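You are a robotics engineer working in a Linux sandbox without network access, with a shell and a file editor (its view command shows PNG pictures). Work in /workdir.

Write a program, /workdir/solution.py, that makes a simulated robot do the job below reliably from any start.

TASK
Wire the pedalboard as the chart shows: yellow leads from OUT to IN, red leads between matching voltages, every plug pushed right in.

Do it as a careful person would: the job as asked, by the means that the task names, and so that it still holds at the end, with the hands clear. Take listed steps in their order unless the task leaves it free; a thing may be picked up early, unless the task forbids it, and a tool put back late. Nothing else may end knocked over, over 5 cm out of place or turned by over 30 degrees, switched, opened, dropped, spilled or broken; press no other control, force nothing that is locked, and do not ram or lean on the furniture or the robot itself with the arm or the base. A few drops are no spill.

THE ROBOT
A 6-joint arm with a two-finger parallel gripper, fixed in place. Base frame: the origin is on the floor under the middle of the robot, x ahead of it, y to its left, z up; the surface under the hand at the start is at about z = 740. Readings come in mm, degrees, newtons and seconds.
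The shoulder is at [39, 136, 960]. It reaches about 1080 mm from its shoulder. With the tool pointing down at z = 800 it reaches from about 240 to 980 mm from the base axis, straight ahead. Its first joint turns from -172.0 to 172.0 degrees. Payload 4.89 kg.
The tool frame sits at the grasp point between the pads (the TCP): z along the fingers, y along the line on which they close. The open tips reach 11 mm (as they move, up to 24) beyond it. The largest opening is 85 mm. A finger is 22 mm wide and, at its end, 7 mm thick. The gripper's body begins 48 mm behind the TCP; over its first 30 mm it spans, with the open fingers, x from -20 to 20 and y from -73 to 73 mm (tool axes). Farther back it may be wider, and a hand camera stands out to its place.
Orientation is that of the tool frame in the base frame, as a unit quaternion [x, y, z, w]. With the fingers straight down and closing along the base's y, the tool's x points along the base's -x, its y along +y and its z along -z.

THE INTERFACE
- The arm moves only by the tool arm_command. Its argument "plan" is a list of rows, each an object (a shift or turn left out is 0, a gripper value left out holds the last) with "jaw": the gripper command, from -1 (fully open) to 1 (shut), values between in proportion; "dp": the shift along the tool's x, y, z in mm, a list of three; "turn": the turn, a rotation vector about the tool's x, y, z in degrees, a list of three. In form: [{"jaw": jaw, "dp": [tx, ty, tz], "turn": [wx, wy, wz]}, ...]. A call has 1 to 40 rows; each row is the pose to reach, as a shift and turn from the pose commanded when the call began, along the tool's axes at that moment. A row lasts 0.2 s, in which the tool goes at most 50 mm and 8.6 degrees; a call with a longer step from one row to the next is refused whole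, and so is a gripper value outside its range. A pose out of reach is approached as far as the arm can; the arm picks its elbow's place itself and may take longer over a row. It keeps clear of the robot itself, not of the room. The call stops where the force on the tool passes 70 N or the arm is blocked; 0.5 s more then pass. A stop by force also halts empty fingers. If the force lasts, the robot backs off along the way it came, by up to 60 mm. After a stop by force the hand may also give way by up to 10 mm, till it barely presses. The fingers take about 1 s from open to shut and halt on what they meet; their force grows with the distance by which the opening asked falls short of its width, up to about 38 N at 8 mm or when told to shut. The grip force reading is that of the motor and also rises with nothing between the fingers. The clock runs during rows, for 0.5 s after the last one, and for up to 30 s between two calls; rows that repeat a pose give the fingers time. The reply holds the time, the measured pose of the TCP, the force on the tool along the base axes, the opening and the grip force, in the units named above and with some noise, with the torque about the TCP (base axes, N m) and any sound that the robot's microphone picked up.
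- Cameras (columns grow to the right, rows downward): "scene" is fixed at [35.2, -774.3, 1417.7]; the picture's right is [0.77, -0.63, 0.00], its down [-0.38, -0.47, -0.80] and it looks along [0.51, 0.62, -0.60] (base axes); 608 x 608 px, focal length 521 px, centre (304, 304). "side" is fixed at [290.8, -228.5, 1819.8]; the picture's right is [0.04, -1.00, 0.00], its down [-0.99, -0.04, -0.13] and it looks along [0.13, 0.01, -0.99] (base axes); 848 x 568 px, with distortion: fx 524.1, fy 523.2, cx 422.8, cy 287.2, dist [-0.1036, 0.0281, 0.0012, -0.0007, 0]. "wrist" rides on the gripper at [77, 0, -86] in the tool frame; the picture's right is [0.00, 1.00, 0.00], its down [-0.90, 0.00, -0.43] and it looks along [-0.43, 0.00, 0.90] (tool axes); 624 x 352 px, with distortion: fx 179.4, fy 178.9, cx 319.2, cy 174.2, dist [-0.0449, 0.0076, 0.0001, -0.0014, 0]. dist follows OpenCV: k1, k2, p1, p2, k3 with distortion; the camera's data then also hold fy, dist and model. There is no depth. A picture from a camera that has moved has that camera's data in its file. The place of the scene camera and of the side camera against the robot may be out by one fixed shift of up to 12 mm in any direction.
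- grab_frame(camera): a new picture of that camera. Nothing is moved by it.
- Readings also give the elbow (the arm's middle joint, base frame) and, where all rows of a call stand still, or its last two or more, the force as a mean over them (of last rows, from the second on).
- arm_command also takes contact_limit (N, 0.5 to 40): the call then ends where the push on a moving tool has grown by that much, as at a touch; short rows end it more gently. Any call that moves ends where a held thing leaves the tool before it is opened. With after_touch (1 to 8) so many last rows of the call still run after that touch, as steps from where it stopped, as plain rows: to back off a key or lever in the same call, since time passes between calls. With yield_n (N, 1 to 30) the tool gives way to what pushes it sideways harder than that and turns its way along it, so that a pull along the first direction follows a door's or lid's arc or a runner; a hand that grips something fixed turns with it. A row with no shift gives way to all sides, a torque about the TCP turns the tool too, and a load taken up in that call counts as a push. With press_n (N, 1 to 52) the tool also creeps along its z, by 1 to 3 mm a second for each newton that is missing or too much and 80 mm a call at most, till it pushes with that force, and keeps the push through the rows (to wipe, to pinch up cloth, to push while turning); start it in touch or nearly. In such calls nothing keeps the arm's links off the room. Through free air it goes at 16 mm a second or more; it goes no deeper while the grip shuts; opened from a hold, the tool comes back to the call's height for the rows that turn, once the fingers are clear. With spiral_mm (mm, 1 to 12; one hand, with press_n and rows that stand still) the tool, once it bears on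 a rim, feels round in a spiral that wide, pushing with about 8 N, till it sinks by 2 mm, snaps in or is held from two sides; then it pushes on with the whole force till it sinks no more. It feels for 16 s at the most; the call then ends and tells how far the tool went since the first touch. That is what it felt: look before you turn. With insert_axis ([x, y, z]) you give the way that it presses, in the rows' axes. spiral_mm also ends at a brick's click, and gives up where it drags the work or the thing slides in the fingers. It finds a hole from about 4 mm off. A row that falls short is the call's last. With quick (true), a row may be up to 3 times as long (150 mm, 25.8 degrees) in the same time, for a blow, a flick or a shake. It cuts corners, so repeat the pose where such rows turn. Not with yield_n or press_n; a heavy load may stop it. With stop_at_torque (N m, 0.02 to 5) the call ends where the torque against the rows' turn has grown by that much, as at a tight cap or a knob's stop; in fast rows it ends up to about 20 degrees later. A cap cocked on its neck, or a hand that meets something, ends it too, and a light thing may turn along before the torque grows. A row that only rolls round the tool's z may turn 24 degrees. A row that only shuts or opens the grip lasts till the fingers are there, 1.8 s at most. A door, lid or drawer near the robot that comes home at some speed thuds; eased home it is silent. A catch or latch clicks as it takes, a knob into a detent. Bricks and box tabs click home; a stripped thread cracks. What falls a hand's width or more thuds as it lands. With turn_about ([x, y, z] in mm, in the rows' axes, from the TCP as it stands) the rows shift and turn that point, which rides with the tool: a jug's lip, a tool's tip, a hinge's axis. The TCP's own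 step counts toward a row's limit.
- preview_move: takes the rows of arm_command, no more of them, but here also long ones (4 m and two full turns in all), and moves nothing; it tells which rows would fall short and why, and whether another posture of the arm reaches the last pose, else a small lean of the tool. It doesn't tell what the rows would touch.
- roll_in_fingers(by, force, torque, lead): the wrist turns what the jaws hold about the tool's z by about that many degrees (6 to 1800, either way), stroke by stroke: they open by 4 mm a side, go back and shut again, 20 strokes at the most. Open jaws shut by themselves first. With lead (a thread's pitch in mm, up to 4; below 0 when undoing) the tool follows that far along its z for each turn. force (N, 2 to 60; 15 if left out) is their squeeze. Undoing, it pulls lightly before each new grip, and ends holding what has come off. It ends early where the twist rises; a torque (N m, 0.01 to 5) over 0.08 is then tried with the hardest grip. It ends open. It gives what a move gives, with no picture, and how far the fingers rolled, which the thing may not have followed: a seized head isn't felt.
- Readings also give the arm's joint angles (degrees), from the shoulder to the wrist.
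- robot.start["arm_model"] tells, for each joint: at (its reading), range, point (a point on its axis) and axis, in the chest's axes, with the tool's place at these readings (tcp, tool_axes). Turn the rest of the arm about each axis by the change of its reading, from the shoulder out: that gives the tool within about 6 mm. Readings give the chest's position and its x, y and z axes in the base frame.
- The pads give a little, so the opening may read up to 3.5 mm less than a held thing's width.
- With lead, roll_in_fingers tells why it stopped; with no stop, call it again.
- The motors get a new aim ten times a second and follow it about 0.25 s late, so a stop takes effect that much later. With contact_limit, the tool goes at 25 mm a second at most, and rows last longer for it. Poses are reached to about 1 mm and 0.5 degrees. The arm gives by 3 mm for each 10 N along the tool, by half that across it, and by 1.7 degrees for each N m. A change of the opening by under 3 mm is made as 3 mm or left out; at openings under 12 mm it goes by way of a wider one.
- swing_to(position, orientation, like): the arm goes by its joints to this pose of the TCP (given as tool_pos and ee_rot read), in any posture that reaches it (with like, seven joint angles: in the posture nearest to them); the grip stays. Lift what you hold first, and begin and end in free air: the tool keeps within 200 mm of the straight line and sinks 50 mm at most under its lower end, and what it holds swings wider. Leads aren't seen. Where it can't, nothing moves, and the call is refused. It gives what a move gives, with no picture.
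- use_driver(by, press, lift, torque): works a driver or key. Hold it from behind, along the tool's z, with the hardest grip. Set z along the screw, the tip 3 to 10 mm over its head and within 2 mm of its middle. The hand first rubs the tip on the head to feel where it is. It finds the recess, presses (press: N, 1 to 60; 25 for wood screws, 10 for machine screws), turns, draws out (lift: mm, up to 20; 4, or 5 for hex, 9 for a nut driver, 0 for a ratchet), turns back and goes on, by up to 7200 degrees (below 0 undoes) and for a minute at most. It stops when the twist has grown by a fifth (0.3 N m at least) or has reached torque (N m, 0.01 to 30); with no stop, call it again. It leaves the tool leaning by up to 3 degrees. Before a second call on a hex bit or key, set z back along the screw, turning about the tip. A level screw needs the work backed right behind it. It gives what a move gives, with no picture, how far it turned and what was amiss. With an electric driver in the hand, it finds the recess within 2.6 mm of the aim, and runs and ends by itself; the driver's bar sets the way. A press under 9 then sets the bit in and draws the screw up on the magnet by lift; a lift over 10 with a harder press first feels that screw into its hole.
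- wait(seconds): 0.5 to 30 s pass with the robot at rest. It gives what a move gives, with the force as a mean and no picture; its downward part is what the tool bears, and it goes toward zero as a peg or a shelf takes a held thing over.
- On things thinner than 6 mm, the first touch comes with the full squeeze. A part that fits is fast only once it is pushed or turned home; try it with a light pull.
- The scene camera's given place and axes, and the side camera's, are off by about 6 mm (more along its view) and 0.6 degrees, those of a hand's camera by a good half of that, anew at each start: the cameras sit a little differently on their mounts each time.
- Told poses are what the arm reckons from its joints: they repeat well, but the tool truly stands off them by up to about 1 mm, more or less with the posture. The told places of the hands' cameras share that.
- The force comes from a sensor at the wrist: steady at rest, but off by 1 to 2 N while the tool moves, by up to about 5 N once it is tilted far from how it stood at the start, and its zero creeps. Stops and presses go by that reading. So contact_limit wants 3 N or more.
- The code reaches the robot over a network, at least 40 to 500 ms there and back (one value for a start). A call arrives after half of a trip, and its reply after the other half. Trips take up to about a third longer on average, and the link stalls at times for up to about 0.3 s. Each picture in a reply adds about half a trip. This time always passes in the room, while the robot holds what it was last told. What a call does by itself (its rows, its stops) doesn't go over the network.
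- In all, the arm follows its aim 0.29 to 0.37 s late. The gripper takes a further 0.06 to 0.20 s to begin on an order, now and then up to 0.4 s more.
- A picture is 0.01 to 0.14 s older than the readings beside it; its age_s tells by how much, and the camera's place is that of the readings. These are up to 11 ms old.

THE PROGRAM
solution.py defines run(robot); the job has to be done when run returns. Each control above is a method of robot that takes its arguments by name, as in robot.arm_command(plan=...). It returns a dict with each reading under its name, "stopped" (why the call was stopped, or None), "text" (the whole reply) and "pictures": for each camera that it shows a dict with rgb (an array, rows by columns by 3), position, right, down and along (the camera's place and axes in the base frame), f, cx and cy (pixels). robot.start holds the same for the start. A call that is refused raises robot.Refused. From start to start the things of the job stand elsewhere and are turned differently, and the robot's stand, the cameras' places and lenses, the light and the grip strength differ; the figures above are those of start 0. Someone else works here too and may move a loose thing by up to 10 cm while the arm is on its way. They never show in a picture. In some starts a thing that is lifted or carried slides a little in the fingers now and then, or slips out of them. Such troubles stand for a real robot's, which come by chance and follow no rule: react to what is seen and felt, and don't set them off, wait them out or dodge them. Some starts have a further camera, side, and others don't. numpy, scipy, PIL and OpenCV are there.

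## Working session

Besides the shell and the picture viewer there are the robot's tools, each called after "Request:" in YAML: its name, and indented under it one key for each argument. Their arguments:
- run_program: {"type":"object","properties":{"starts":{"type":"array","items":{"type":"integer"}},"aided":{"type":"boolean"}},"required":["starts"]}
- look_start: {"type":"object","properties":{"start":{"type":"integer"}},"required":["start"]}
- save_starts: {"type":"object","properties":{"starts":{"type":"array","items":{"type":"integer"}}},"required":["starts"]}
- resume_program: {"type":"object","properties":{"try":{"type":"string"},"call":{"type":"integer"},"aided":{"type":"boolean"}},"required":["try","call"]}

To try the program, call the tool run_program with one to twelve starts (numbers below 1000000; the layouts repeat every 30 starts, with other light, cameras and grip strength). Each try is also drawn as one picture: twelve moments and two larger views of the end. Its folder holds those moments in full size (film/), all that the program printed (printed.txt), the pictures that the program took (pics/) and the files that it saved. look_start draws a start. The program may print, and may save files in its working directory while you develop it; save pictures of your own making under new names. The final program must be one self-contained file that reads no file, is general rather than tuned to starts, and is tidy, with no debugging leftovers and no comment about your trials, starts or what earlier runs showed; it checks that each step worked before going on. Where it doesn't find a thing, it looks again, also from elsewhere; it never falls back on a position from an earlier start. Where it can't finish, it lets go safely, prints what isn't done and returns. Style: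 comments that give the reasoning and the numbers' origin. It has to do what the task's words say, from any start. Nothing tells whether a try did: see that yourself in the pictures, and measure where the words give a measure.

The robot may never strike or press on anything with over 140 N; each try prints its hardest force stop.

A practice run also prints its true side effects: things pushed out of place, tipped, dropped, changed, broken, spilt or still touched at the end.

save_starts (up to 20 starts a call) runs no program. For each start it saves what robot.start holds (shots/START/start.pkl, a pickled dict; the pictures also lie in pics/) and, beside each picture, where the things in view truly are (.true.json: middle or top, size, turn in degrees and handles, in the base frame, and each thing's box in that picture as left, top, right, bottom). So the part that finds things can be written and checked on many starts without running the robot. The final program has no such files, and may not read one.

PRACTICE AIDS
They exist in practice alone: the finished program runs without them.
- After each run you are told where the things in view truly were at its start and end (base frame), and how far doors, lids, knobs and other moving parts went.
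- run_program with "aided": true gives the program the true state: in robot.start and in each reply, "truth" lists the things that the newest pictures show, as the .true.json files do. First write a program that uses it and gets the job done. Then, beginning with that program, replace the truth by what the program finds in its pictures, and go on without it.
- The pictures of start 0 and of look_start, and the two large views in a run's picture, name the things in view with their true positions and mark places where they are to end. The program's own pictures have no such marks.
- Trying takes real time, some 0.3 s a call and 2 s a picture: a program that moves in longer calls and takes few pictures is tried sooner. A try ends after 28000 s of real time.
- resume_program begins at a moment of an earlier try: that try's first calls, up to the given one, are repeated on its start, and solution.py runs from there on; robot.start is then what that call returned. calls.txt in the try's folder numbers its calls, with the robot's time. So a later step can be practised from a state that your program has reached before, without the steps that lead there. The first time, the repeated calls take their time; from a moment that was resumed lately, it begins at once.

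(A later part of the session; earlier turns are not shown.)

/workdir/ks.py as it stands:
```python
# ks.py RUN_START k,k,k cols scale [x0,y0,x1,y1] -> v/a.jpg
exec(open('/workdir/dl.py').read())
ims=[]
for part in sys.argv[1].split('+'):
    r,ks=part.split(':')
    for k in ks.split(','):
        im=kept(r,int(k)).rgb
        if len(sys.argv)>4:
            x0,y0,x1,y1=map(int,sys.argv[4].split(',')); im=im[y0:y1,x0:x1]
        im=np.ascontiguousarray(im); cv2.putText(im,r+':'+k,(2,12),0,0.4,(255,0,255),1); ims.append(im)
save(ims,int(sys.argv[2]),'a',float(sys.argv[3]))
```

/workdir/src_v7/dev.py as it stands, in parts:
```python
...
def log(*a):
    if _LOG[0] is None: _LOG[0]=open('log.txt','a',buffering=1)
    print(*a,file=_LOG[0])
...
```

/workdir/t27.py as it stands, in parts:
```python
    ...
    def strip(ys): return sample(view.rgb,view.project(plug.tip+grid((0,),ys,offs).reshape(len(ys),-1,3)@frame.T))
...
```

View /workdir/v/a.jpg

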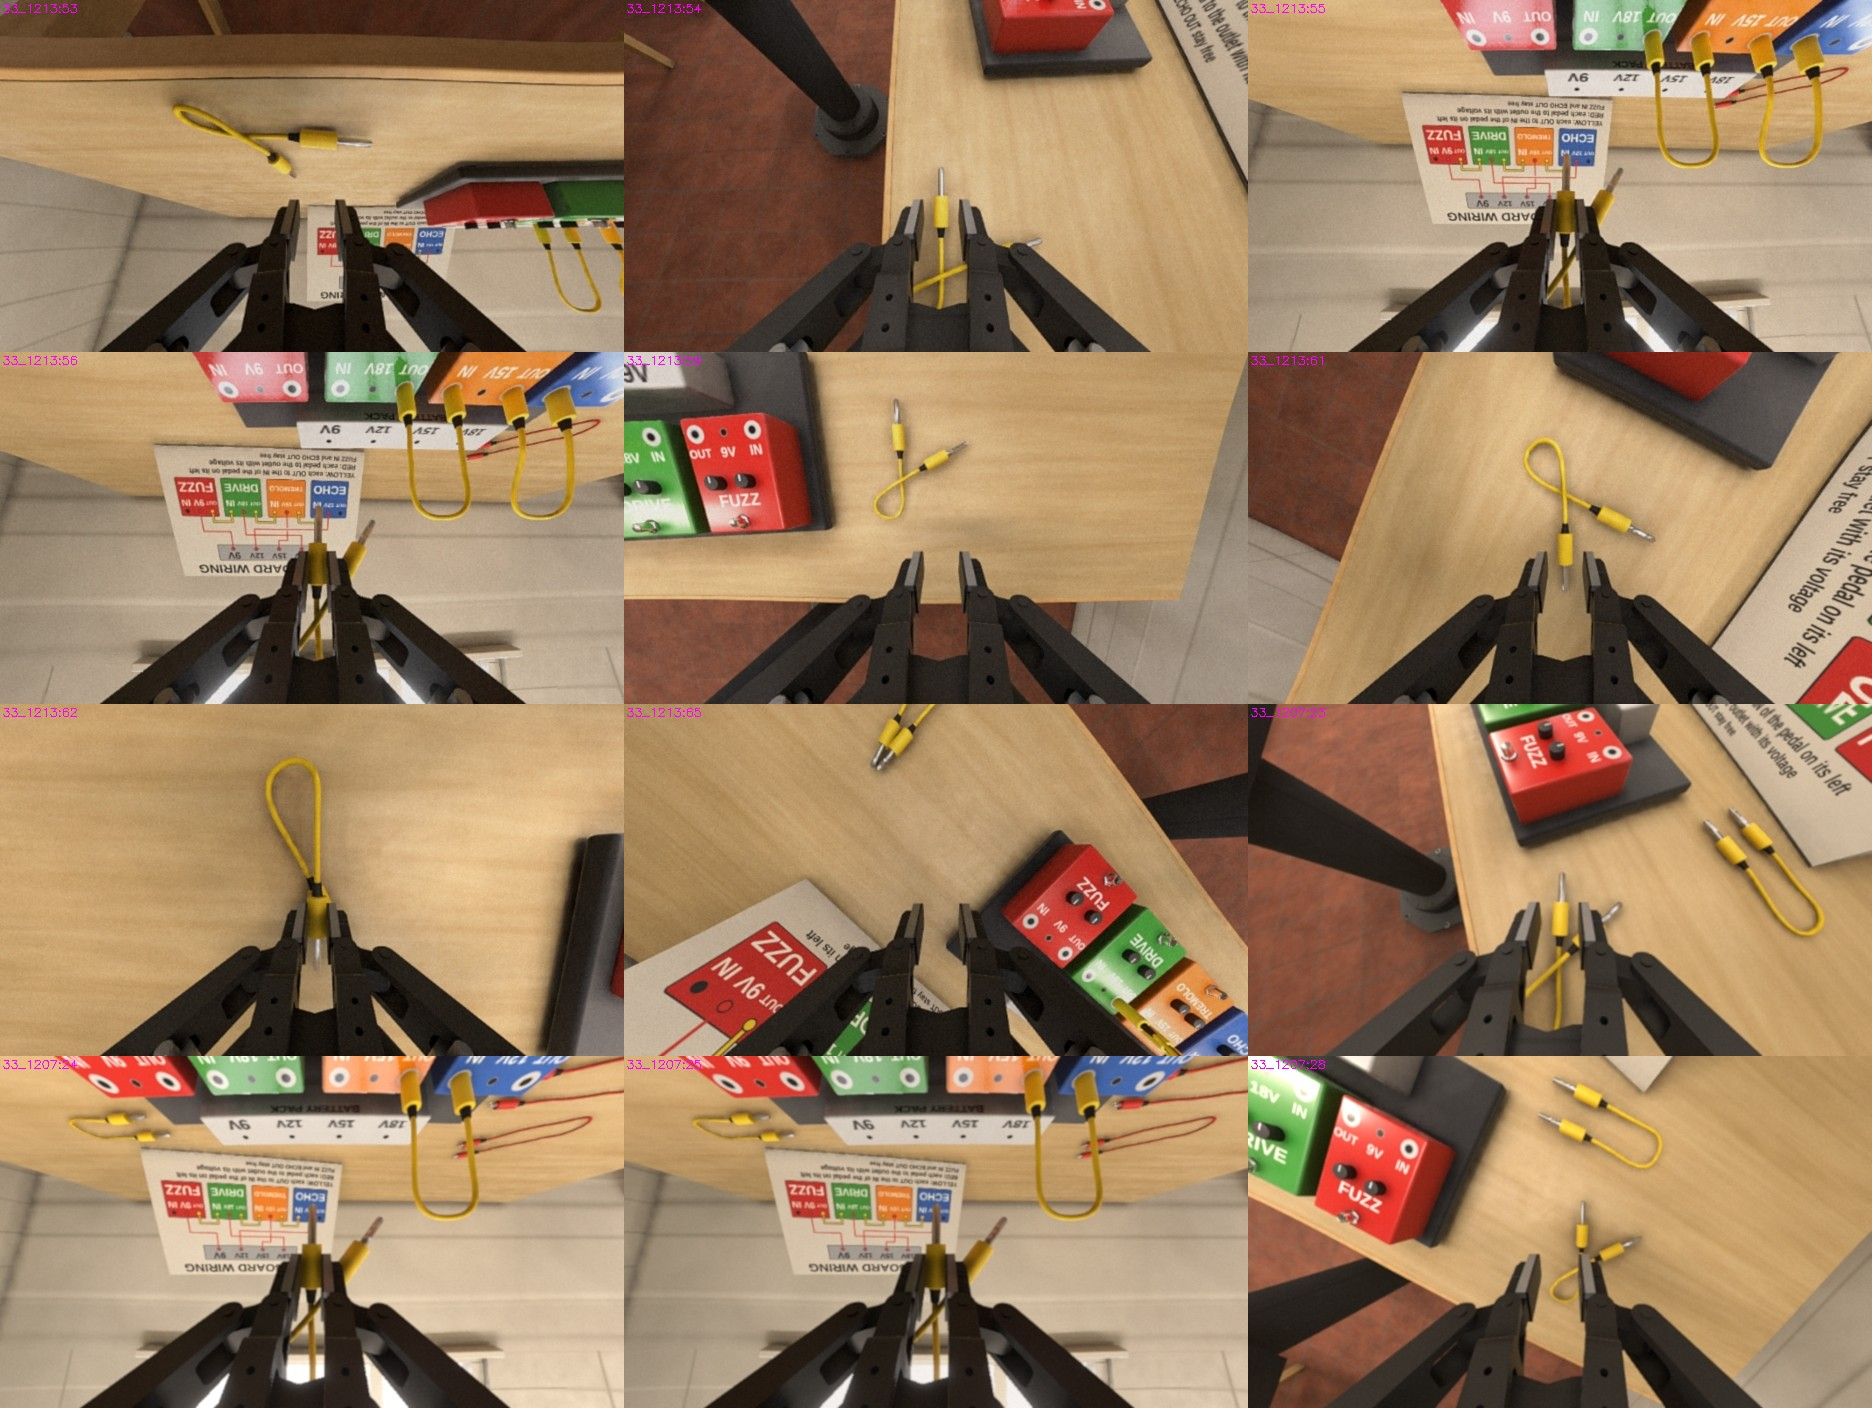

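```bash
cd /workdir && sed -n 345,400p runs/033_start1213/log.txt | cut -c1-190; grep -nE '^(SCAN yellow|SLIDE)' runs/033_start1213/log.txt | sed -n '9,50p' | cut -c1-150; python3 ks.py 33_1213:61,62,63,66,68,69 3 1.0
```

```text
   t405 (3.9/0.5) 11r  p [645.1, -546.0, 822.3] F [0.1, -0.7, 1.0] w 26.0 e0.8/0.10 
   k060 wrist
FIT 2 (366 -30 -59.0 az297 el2 q1.01)
   t409 (4.2/0.4) 14r  p [641.3, -560.8, 812.2] F [0.3, -0.1, -0.1] w 26.0 e0.6/0.19 
   k061 wrist
FIT 3 (366 -30 -59.0 az296 el1 q1.02)
GRASP 6.2 [118.  18.   0.] 108.0 False 
   t411 (2.0/0.2) 2r  p [640.9, -560.4, 782.1] F [0.2, 0.3, -0.2] w 26.0 e0.1/0.39 
   t412 (1.1/0.0) 4r {'contact_limit': 8.0} p [641.0, -560.3, 767.1] F [0.4, 0.2, 0.5] w 26.0 e0.2/0.27 
   t414 (2.0/0.0) 2r  p [641.0, -560.3, 767.2] F [0.3, 0.0, 0.4] w 14.3 e0.2/0.27 
   t420 (14.3/3.0) 13r  p [559.4, -632.5, 893.7] F [0.4, -0.2, -0.2] w 14.3 e0.4/0.24 
   t423 (5.6/0.0) 8r  p [618.2, -629.7, 793.5] F [-0.4, -0.1, 0.2] w 14.3 e0.3/0.29 
   t425 (4.5/0.0) 7r {'contact_limit': 8.0} p [627.0, -629.3, 780.8] F [0.6, 0.0, 1.0] w 14.3 e0.0/0.00 ["stopped in row 6: the force on the tool changed by as much as was asked; the command
SETBACK ('DRIVE IN', 'FUZZ OUT') something is in the way
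   k062 wrist
   t429 (10.9/2.8) 3r  p [626.7, -628.8, 780.8] F [0.7, -0.1, 2.1] w 14.3 e0.6/0.11 
RESYNC [-0.3  0.5  0. ]
   t433 (8.9/0.3) 15r  p [559.5, -633.5, 893.2] F [-0.2, -0.4, 0.1] w 14.3 e1.2/0.51 
   t435 (4.9/0.0) 8r  p [618.0, -629.8, 792.9] F [-0.2, 0.0, -0.1] w 14.3 e0.8/0.51 
   t437 (3.5/0.0) 7r {'contact_limit': 8.0} p [626.5, -629.0, 780.4] F [0.9, 0.4, 1.9] w 14.3 e0.0/0.00 ["stopped in row 6: the force on the tool changed by as much as was asked; the command
   t438 (2.2/0.0) 2r  p [626.1, -629.3, 780.5] F [0.2, -0.0, 0.6] w 26.0 e0.5/0.00 
   t442 (3.5/0.0) 3r {'contact_limit': 7.0} p [633.4, -628.8, 833.6] F [0.3, 0.2, -0.3] w 26.0 e1.1/0.00 
   t443 (1.0/0.0) 3r  p [633.3, -629.0, 833.6] F [0.1, 0.1, -0.4] w 26.0 e1.2/0.00 
RESYNC [-1.  -0.3 -0.5]
   t447 (3.3/0.3) 16r  p [704.4, 1.6, 961.3] F [0.0, -0.5, -0.1] w 26.0 e1.3/0.21 
   k063 wrist
   t450 (3.0/0.2) 10r  p [721.9, -358.5, 963.3] F [0.2, 0.2, -0.4] w 26.0 e0.9/0.34 
   k064 wrist
BOARD AT [-0.3 -0.5  0. ] 0.1 18 [ 4.3 -6.1  0. ]
   t453 (2.5/0.4) 5r  p [710.2, -461.7, 883.6] F [0.0, 0.2, -0.2] w 26.0 e0.5/0.41 
   k065 wrist
SCAN yellow 320 -1 ['(438 -56 -58.5 az357 el0 q0.89)', '(454 -54 -58.5 az7 el0 q0.87)']
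   t454 (2.5/0.5) 2r  p [672.0, -483.2, 884.1] F [0.5, -0.1, 0.0] w 26.0 e0.2/0.28 
   k066 wrist
SCAN yellow 340 -40 ['(438 -56 -58.5 az357 el0 q0.88)', '(454 -54 -58.5 az7 el0 q0.86)']
   t457 (3.3/0.7) 7r  p [618.2, -643.8, 830.2] F [0.5, 0.9, -0.3] w 26.0 e0.8/0.28 
   k067 wrist
SLIDE (438 -56 -58.5 az357 el0 q0.89) ['(438 -54 -58.5 az357 el0 q0.89)', '(454 -51 -58.5 az7 el0 q0.89)'] [ 10.1 -42.3   0. ]
   t460 (2.6/0.1) 7r  p [621.5, -644.0, 779.9] F [0.0, 0.3, 0.0] w 26.0 e0.8/0.28 
   t464 (8.2/0.0) 19r {'press_n': 4.0} p [580.7, -655.6, 777.7] F [2.6, 1.7, 4.4] w 26.4 e0.0/0.00 
   k068 wrist
   t466 (2.9/0.0) 5r  p [577.8, -656.8, 818.3] F [0.5, 0.4, -0.8] w 26.0 e1.9/0.27 
SETBACK ('DRIVE IN', 'FUZZ OUT') there was no room to take the plug
   k069 wrist
   t468 (1.8/0.0) 3r  p [577.8, -656.7, 818.2] F [0.4, 0.3, -0.5] w 26.0 e2.0/0.27 
RESYNC [-1.2 -0.4 -1.4]
   t473 (4.0/0.3) 22r  p [684.9, 47.7, 959.7] F [0.4, -0.1, 0.4] w 26.0 e2.7/0.38 
   k070 wrist
   t477 (3.4/0.2) 10r  p [704.9, -329.2, 963.6] F [0.4, 0.3, 0.0] w 26.0 e1.3/0.31 
   k071 wrist
BOARD AT [-0.  -0.7  0. ] 0.08 7 [ 4.  -7.3  0. ]
   t479 (3.5/0.4) 7r  p [648.4, -579.8, 885.1] F [0.5, 0.8, 0.1] w 26.0 e1.2/0.24 
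   k072 wrist
SCAN yellow 446 -55 ['(453 -101 -58.5 az27 el0 q0.86)', '(464 -89 -58.5 az45 el0 q0.85)']
   t482 (2.9/0.6) 4r  p [658.9, -472.7, 883.3] F [0.4, -0.4, 0.1] w 26.0 e0.8/0.31 
   k073 wrist
382:SLIDE (438 -56 -58.5 az357 el0 q0.89) ['(438 -54 -58.5 az357 el0 q0.89)', '(454 -51 -58.5 az7 el0 q0.89)'] [ 10.1 -42.3   0. ]
398:SCAN yellow 446 -55 ['(453 -101 -58.5 az27 el0 q0.86)', '(464 -89 -58.5 az45 el0 q0.85)']
401:SCAN yellow 340 -40 ['(464 -89 -58.5 az43 el0 q0.84)', '(452 -103 -58.5 az37 el0 q0.81)']
405:SLIDE (453 -101 -58.5 az27 el0 q0.86) ['(464 -89 -58.5 az45 el0 q0.81)', '(453 -103 -58.5 az37 el0 q0.80)'] [ 29.9 -31.6   0. ]
421:SCAN yellow 459 -95 ['(480 -107 -58.5 az67 el0 q0.85)', '(473 -123 -58.5 az57 el0 q0.82)']
424:SCAN yellow 340 -40 ['(481 -107 -58.5 az67 el0 q0.77)', '(465 -113 -58.5 az327 el0 q0.59)']
427:SLIDE (480 -107 -58.5 az67 el0 q0.85) ['(482 -107 -58.5 az67 el0 q0.88)', '(474 -122 -58.5 az57 el0 q0.85)'] [-33.7  27.6   0. ]
443:SCAN yellow 476 -115 ['(450 -83 -58.5 az47 el0 q0.87)', '(439 -98 -58.5 az37 el0 q0.81)']
446:SCAN yellow 340 -40 ['(451 -86 -58.5 az47 el0 q0.82)', '(440 -100 -58.5 az37 el0 q0.70)']
449:SLIDE (450 -83 -58.5 az47 el0 q0.87) ['(450 -86 -58.5 az49 el0 q0.81)', '(441 -101 -58.5 az37 el0 q0.78)'] [-22.2  37.4   0. ]
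913:SCAN yellow 340 -40 ['(426 -46 -58.5 az17 el0 q0.83)', '(409 -54 -58.5 az7 el0 q0.82)']
916:SCAN yellow 340 130 []
920:SLIDE (426 -46 -58.5 az17 el0 q0.83) ['(424 -45 -58.5 az21 el0 q0.89)', '(412 -53 -58.5 az7 el0 q0.87)'] [-0.5 43.5  0. ]
938:SCAN yellow 418 -50 ['(424 6 -58.5 az347 el0 q0.85)', '(407 6 -58.5 az337 el0 q0.83)']
941:SCAN yellow 340 -40 ['(406 6 -58.5 az337 el0 q0.85)', '(424 6 -58.5 az347 el0 q0.81)']
944:SLIDE (424 6 -58.5 az347 el0 q0.85) ['(406 7 -58.5 az337 el0 q0.91)', '(423 5 -58.5 az346 el0 q0.90)'] [-21.3 -37.9   0. ]
960:SCAN yellow 415 6 ['(399 -30 -58.5 az317 el0 q0.85)', '(392 -15 -58.5 az297 el0 q0.80)']
963:SCAN yellow 340 -40 ['(392 -13 -58.5 az307 el0 q0.84)', '(400 -28 -58.5 az317 el0 q0.84)']
966:SLIDE (399 -30 -58.5 az317 el0 q0.85) ['(400 -29 -58.5 az315 el0 q0.89)', '(394 -15 -58.5 az298 el0 q0.88)'] [-37.5 -22.    0. ]
983:SCAN yellow 395 -23 ['(386 -43 -58.5 az292 el0 q0.93)', '(382 -25 -58.5 az279 el0 q0.81)']
986:SCAN yellow 340 -40 ['(387 -43 -58.5 az293 el0 q0.94)', '(383 -25 -58.5 az278 el0 q0.90)']
989:SLIDE (386 -43 -58.5 az292 el0 q0.93) ['(388 -43 -58.5 az291 el0 q0.98)', '(384 -25 -58.5 az279 el0 q0.97)'] [-43.3  -4.3   0. ]
1007:SCAN yellow 384 -34 ['(363 -32 -58.5 az244 el0 q0.98)', '(352 -50 -58.5 az253 el0 q0.91)']
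1013:SLIDE (363 -33 -58.5 az242 el0 q0.88) ['(364 -33 -58.5 az245 el0 q1.04)', '(354 -50 -58.5 az254 el0 q1.04)'] [42.6 -8.7  0. ]
1029:SCAN yellow 358 -41 ['(383 -41 -58.5 az247 el0 q0.90)', '(376 -58 -58.5 az263 el0 q0.84)']
1032:SCAN yellow 340 -40 ['(376 -59 -58.5 az257 el0 q0.93)', '(381 -41 -58.5 az247 el0 q0.92)']
1035:SLIDE (383 -41 -58.5 az247 el0 q0.90) ['(383 -42 -58.5 az247 el0 q0.95)', '(377 -58 -58.5 az261 el0 q0.92)'] [-43.2   5.    0. ]
(704, 1872, 3)
```

View /workdir/v/a.jpg

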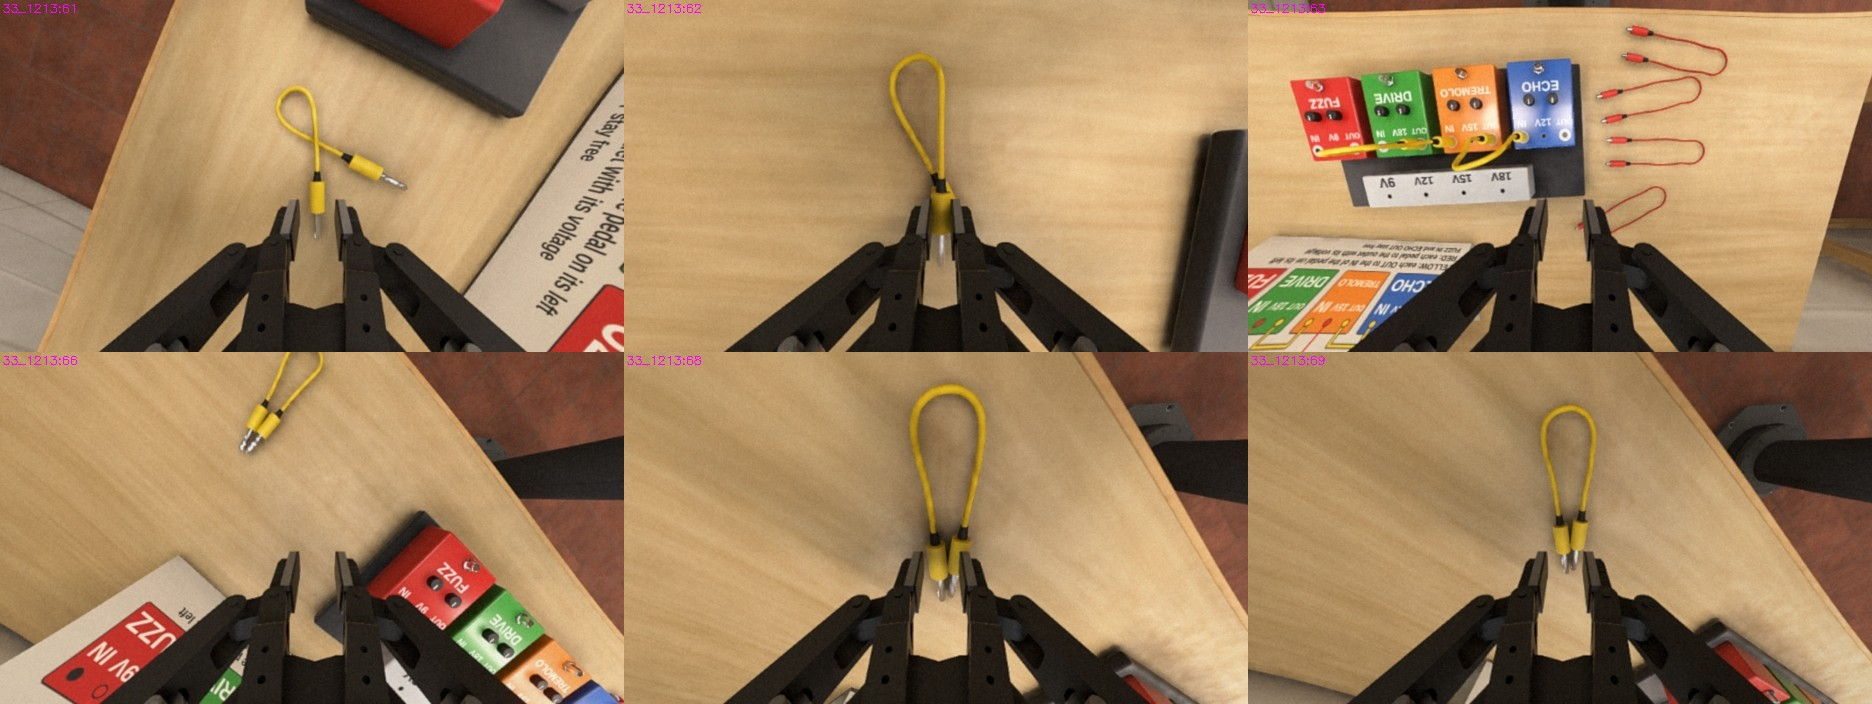

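```bash
cd /workdir && n=$(grep -n '^LAY' runs/033_start1216/log.txt | head -1 | cut -d: -f1); sed -n "$((n-10)),$((n+62))p" runs/033_start1216/log.txt | sed -E 's/\([0-9.]+\/[0-9.]+\) //' | cut -c1-130; python3 ks.py 33_1216:70,71,72,74,75,76,77,79,84 3 1.0
```

```text
   k069 wrist
FIT 2 (-211 273 -59.2 az292 el3 q0.97)
   t412 23r  p [931.7, 133.1, 807.8] F [-0.9, 0.1, 0.1] w 25.2 e0.6/0.34 
   t417 23r  p [947.6, 144.7, 808.3] F [-0.6, 1.5, -2.1] w 25.2 e0.4/0.26 
   k070 wrist
FIT 3 (-211 273 -58.7 az293 el15 q1.05)
GRASP 16.2 [289.  57.  -0.] 48.0 True 
   t419 2r  p [945.6, 149.6, 777.2] F [-0.3, 1.9, -1.2] w 25.2 e0.3/0.11 
   t420 4r {'contact_limit': 8.0} p [946.5, 147.6, 762.3] F [-0.4, 2.4, -2.0] w 25.2 e0.3/0.11 
   t422 2r  p [946.9, 148.3, 762.4] F [-0.5, 2.0, -1.8] w 12.0 e0.6/0.11 
LAY (-197 292 -59.5 az27 el0 q1.00)
   t433 40r  p [908.2, 119.2, 1079.4] F [-1.6, 0.6, -1.1] w 12.0 e1.0/0.35 
   t436 10r  p [1014.6, 133.6, 1040.4] F [-1.1, 1.2, -0.2] w 12.0 e0.4/0.17 
   t441 23r  p [745.5, 2.9, 846.1] F [-0.4, -0.1, 0.5] w 12.0 e0.8/0.18 
   k071 wrist
HOLD 1.375 
   t442 3r  p [746.3, 3.7, 842.0] F [-0.8, -0.2, 2.9] w 12.0 e0.9/0.22 
   t444 2r  p [746.3, 3.2, 841.7] F [-2.5, -0.3, 10.7] w 12.0 e4.1/0.67 
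PROBE 0 0 0.3 [ 0.2  0.  -1.7] [-2.1 -0.2 10.2]
   t445 4r  p [746.1, 3.2, 848.1] F [-0.2, -0.0, 0.2] w 12.0 e0.6/0.25 
   k072 wrist
HOLD -0.125 
   t446 3r  p [746.8, 6.4, 841.9] F [-0.9, 0.2, 2.7] w 12.0 e1.1/0.25 
   t448 2r  p [746.9, 5.5, 841.8] F [-2.9, 0.1, 10.9] w 12.0 e4.3/0.67 
PROBE -2.5 0 0.1 [ 0.8  2.3 -1.5] [-2.8  0.1 10.7]
   t449 4r  p [746.0, 5.9, 847.7] F [-0.3, 0.0, -0.1] w 12.0 e0.4/0.25 
   k073 wrist
HOLD -0.125 
   t450 3r  p [745.8, 1.2, 841.8] F [-0.5, 0.0, 1.1] w 12.0 e0.9/0.25 
   t452 2r  p [745.5, 0.7, 841.3] F [-2.3, -0.3, 9.8] w 12.0 e3.9/0.67 
PROBE 2.5 0 0.5 [-0.6 -2.5 -1.9] [-2.  -0.3  9.9]
   t453 3r  p [745.6, -1.4, 840.6] F [-3.3, -3.2, 16.2] w 12.0 e7.4/0.71 
PUSH 0.7 [-3.  -3.2 16.3] False
   t454 2r  p [745.7, 0.1, 841.0] F [-0.8, -1.4, 4.1] w 12.0 e2.0/0.25 
   k074 wrist
HOLD 0.375 
   t456 2r  p [745.7, 0.1, 841.0] F [-0.0, 0.4, 0.5] w 20.4 e2.0/0.25 
   t457 3r  p [746.7, 14.2, 861.9] F [-0.2, -0.2, 0.3] w 20.4 e2.2/0.25 
   k075 wrist
STANDING 18V 0 -11.375 -7.0 1.04 
   t460 8r  p [748.6, 25.5, 866.1] F [0.3, -0.5, 0.3] w 20.4 e1.8/0.41 
   t461 2r  p [748.6, 25.5, 866.1] F [0.4, -0.3, 0.3] w 0.0 e1.8/0.41 
PRESS 0.0
   t463 2r  p [748.6, 25.5, 866.1] F [0.4, -0.3, 0.3] w 20.0 e1.8/0.41 
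   t465 7r  p [746.8, 13.6, 862.1] F [-0.5, 0.3, 0.6] w 20.0 e1.7/0.18 
   k076 wrist
   t471 7r {'contact_limit': 7.0} p [823.2, 51.3, 929.0] F [-0.4, -0.2, 0.3] w 20.0 e1.8/0.26 
SETBACK ('18V', 'DRIVE DC') the plug is not home in 18V
   k077 wrist
   t472 2r  p [823.2, 51.2, 928.9] F [-0.5, -0.2, 0.5] w 26.0 e1.8/0.26 
   t475 3r {'contact_limit': 7.0} p [821.5, 32.7, 975.6] F [-0.6, 0.1, 0.3] w 26.0 e1.8/0.26 
   t478 9r  p [695.0, 190.2, 961.9] F [-0.3, 0.7, -0.2] w 26.0 e0.8/0.11 
   k078 wrist
   t481 14r  p [699.2, -202.8, 961.7] F [-0.1, 0.3, -0.1] w 26.0 e1.0/0.30 
   k079 wrist
   t485 12r  p [744.7, -21.2, 873.7] F [0.0, 0.1, 0.6] w 22.8 e0.7/0.11 
   k080 wrist
SETBACK ('18V', 'DRIVE DC') the lead has come out again
   k081 wrist
   t488 10r  p [678.7, 192.9, 962.3] F [0.2, -0.3, -0.4] w 22.8 e0.5/0.34 
   k082 wrist
   t492 14r  p [699.2, -203.0, 961.8] F [0.1, -0.2, 0.3] w 22.8 e1.0/0.37 
   k083 wrist
BOARD AT [0.8 1.1 0. ] -0.17 3 [3.2 6.9 0. ]
   t496 12r  p [780.1, 253.1, 882.1] F [0.0, -0.5, -0.6] w 22.8 e1.3/0.42 
   k084 wrist
SCAN red -262 64 ['(-194 143 -59.5 az303 el0 q1.05)', '(-217 182 -59.5 az301 el0 q1.05)', '(-264 -10 -59.5 az266 el0 q1.02)', '(-2
   t498 4r  p [683.6, 337.5, 882.7] F [-0.1, 0.5, -0.6] w 22.8 e0.7/0.29 
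   k085 wrist
SCAN red -340 -40 ['(-266 -52 -59.5 az266 el0 q1.04)', '(-193 143 -59.5 az304 el0 q1.03)', '(-263 -11 -59.5 az266 el0 q1.00)', '(-
   t501 7r  p [804.6, 332.4, 882.3] F [-0.3, 0.9, -0.1] w 22.8 e0.6/0.30 
   k086 wrist
SCAN red -340 130 ['(-218 182 -59.5 az301 el0 q1.05)', '(-266 -52 -59.5 az267 el0 q1.04)', '(-264 -10 -59.5 az267 el0 q1.04)', '(-
(1056, 1872, 3)
```

View /workdir/v/a.jpg

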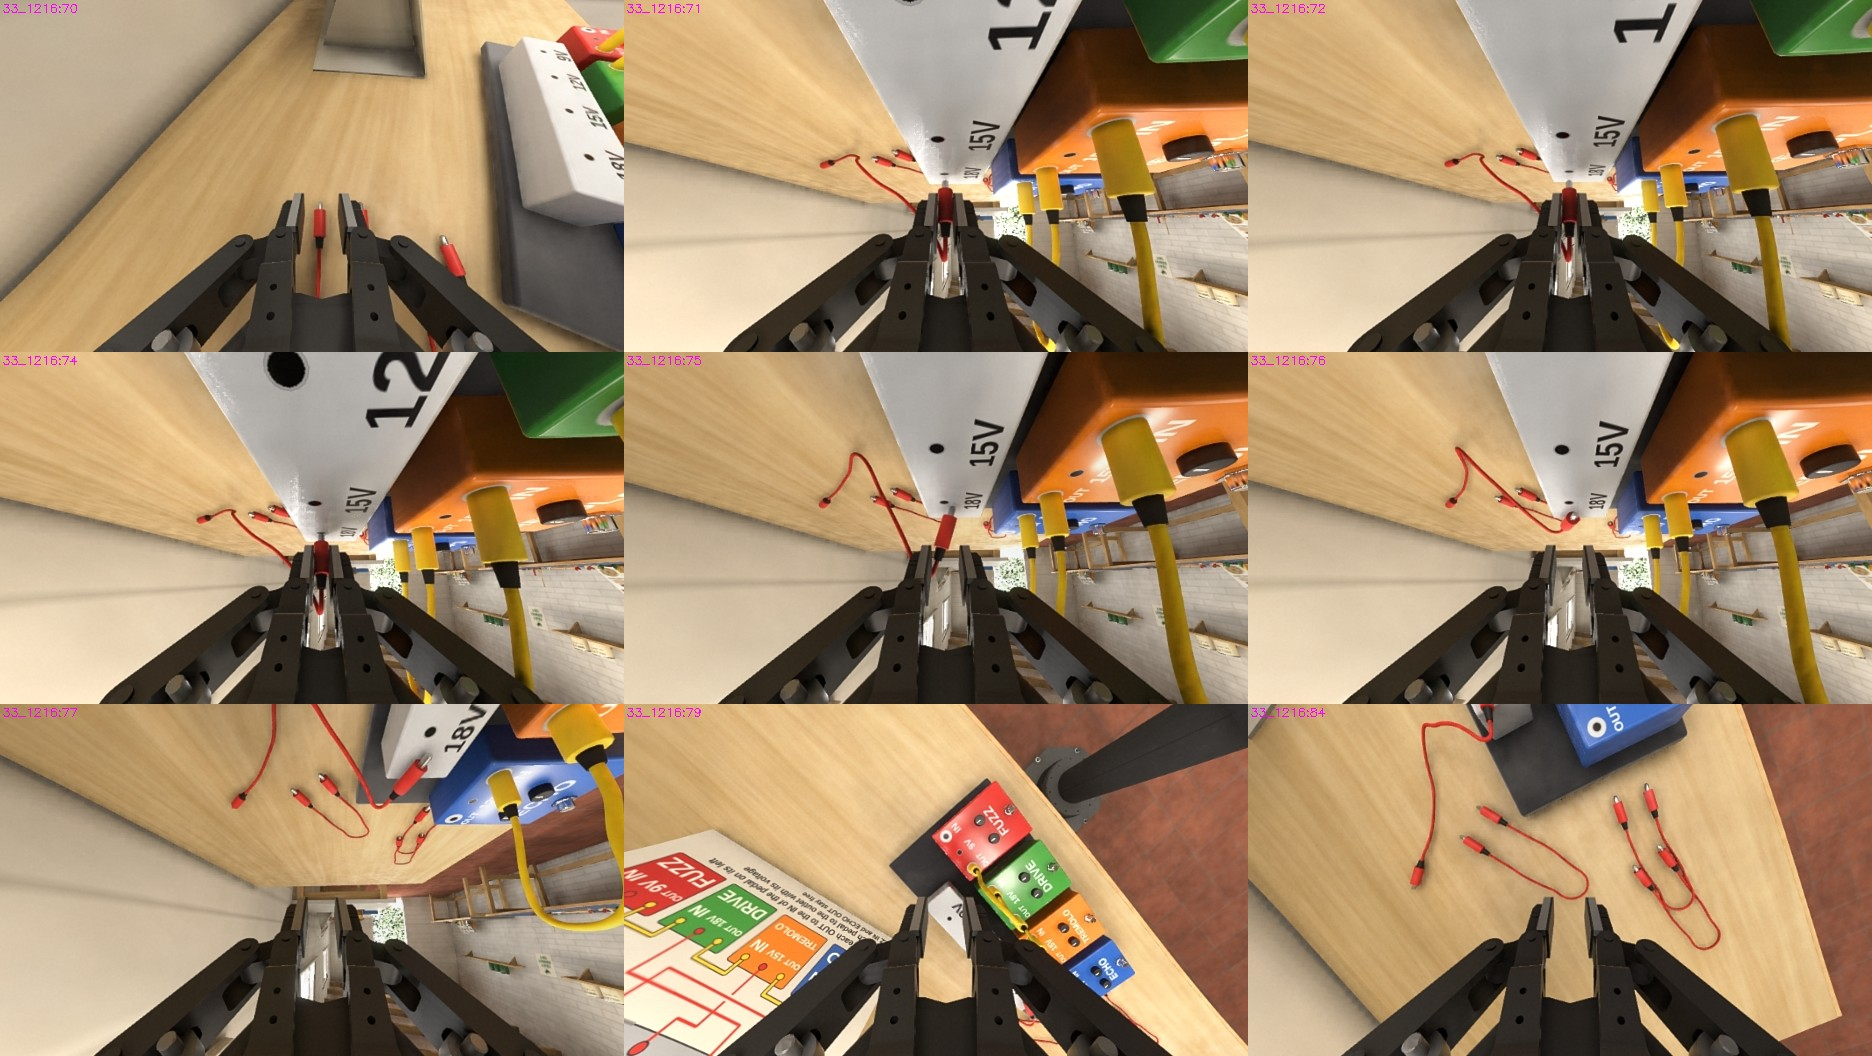

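```bash
cd /workdir && cat > t41.py <<'EOF'
import glob,re,numpy as np
acc={'r':[],'y':[]};rej=[];el=[]
for d in sorted(glob.glob('/workdir/runs/03[13]_start*')+glob.glob('/workdir/runs/02[25]_start*')):
    L=[l for l in open(d+'/log.txt') if not l.startswith('   ')]
    fit=None
    for i,l in enumerate(L):
        if l.startswith('FIT'): fit=l
        if l.startswith('GRASP'): g=(fit,l); fit=None
        if l.startswith('PROBE'):
            m=re.match(r'PROBE (\S+) (\S+) (\S+) \[(.*?)\] \[(.*?)\]',l); sunk=float(m.group(3)); z=float(m.group(4).split()[2]); F=float(m.group(5).split()[2])
            first=m.group(1,2)==('0','0'); s=sunk-z
            nxt=next((x for x in L[i+1:] if x.startswith(('STANDING','PROBE','SETBACK'))),'')
            if s>2.3: acc['y' if re.search('OUT|IN',nxt[9:25]) else 'r'].append((round(s,1),sunk,z,F,d[-9:]))
            else: rej.append((round(s,1),sunk,z,F,d[-9:]))
            if first and g[0]:
                f=re.search(r'\((\S+) (\S+) (\S+) az\S+ el(\S+) q',g[0]); el.append((int(f.group(4)),float(f.group(3)),s>2.3,re.search(r'STANDING (\S+ ?\S*)',nxt+'STANDING ? ').group(1)[:12],d[-9:],g[1].split('tilt')[-1].strip() if 'tilt' in g[1] else ''))
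for k in acc: print(k,len(acc[k]),sorted(acc[k])[:12])
print('rej',len(rej),sorted(rej)[::-1][:14])
E=np.array([(e[0],e[2]) for e in el])
for lo,hi in((-90,-7),(-7,-3.5),(-3.5,3.5),(3.5,5.5),(5.5,8),(8,90)): m=(E[:,0]>lo)&(E[:,0]<=hi); print(lo,hi,m.sum(),'first-probe fails',(E[m,1]==0).sum())
print([e for e in el if abs(e[0])>=6])
EOF
python3 t41.py
```

```text
r 342 [(2.4, 0.5, -1.9, 9.9, 'start1216'), (3.2, 1.2, -2.0, 8.9, '5_start95'), (3.2, 1.4, -1.8, 8.3, 'start1206'), (3.3, 1.3, -2.0, 8.2, '5_start59'), (3.4, 0.8, -2.6, 7.9, '1_start71'), (3.4, 1.0, -2.4, 7.2, '_start104'), (3.5, 1.1, -2.4, 6.1, '5_start59'), (3.5, 1.3, -2.2, 8.7, '1_start62'), (3.5, 1.4, -2.1, 7.0, '5_start63'), (3.6, 1.0, -2.6, 6.2, '_start134'), (3.6, 1.1, -2.5, 8.4, 'start1215'), (3.6, 1.3, -2.3, 8.3, '1_start86')]
y 128 [(8.2, 3.0, -5.2, -0.3, 'start1210'), (8.4, 2.8, -5.6, 0.0, '5_start76'), (8.4, 3.0, -5.4, 0.3, '5_start59'), (8.5, 2.9, -5.6, 0.3, '_start104'), (8.5, 3.6, -4.9, 0.6, '5_start63'), (8.6, 3.0, -5.6, -0.5, '5_start76'), (8.6, 3.0, -5.6, -0.1, '_start111'), (8.6, 3.0, -5.6, 0.8, '_start125'), (8.7, 2.8, -5.9, 0.2, '5_start60'), (8.7, 3.1, -5.6, 0.1, '5_start41'), (8.8, 3.0, -5.8, 1.3, '2_start48'), (8.8, 3.2, -5.6, -0.5, '5_start58')]
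rej 26 [(2.0, 0.3, -1.7, 10.2, 'start1216'), (1.9, 0.8, -1.1, 8.1, 'start1206'), (1.6, 0.1, -1.5, 10.7, 'start1216'), (0.9, 0.1, -0.8, 9.6, '_start104'), (0.8, 0.1, -0.7, 10.5, '_start134'), (0.6, 0.6, 0.0, 14.0, '2_start65'), (0.6, 0.3, -0.3, 13.0, '_start104'), (0.6, 0.1, -0.5, 17.8, '2_start67'), (0.6, 0.1, -0.5, 10.9, '1_start62'), (0.5, 0.2, -0.3, 11.0, '_start104'), (0.5, 0.1, -0.4, 11.4, '_start134'), (0.4, 0.2, -0.2, 19.9, '2_start54'), (0.4, 0.2, -0.2, 13.1, '_start104'), (0.3, 0.4, 0.1, 15.3, '2_start65')]
-90 -7 17 first-probe fails 1
-7 -3.5 4 first-probe fails 1
-3.5 3.5 448 first-probe fails 10
3.5 5.5 2 first-probe fails 1
5.5 8 0 first-probe fails 0
8 90 1 first-probe fails 1
[(-9, -58.6, True, '15V 0', '2_start48', ''), (-13, -57.7, True, 'TREMOLO DC', '2_start48', ''), (-25, -55.7, True, 'TREMOLO DC', '2_start67', '66'), (-11, -58.6, True, 'TREMOLO DC', '_start104', ''), (-7, -58.7, True, '9V 0', '5_start41', ''), (-9, -58.3, True, 'ECHO DC', '5_start58', ''), (-9, -58.7, True, 'TREMOLO DC', '5_start60', ''), (-12, -57.5, True, 'TREMOLO DC', '5_start63', ''), (-6, -60.3, False, '? ', '_start134', ''), (-21, -56.5, True, 'FUZZ DC', '_start134', ''), (-8, -59.3, False, '? ', '1_start62', ''), (-7, -58.9, True, '9V 0', '1_start62', ''), (-9, -58.0, True, '9V 0', '1_start71', ''), (-11, -58.2, True, 'TREMOLO DC', 'start1200', ''), (-12, -57.1, True, 'TREMOLO DC', 'start1203', ''), (-13, -58.0, True, 'TREMOLO DC', 'start1207', ''), (-13, -58.2, True, 'TREMOLO DC', 'start1210', ''), (-13, -57.6, True, 'TREMOLO DC', 'start1212', ''), (15, -58.7, False, '? ', 'start1216', '')]
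```

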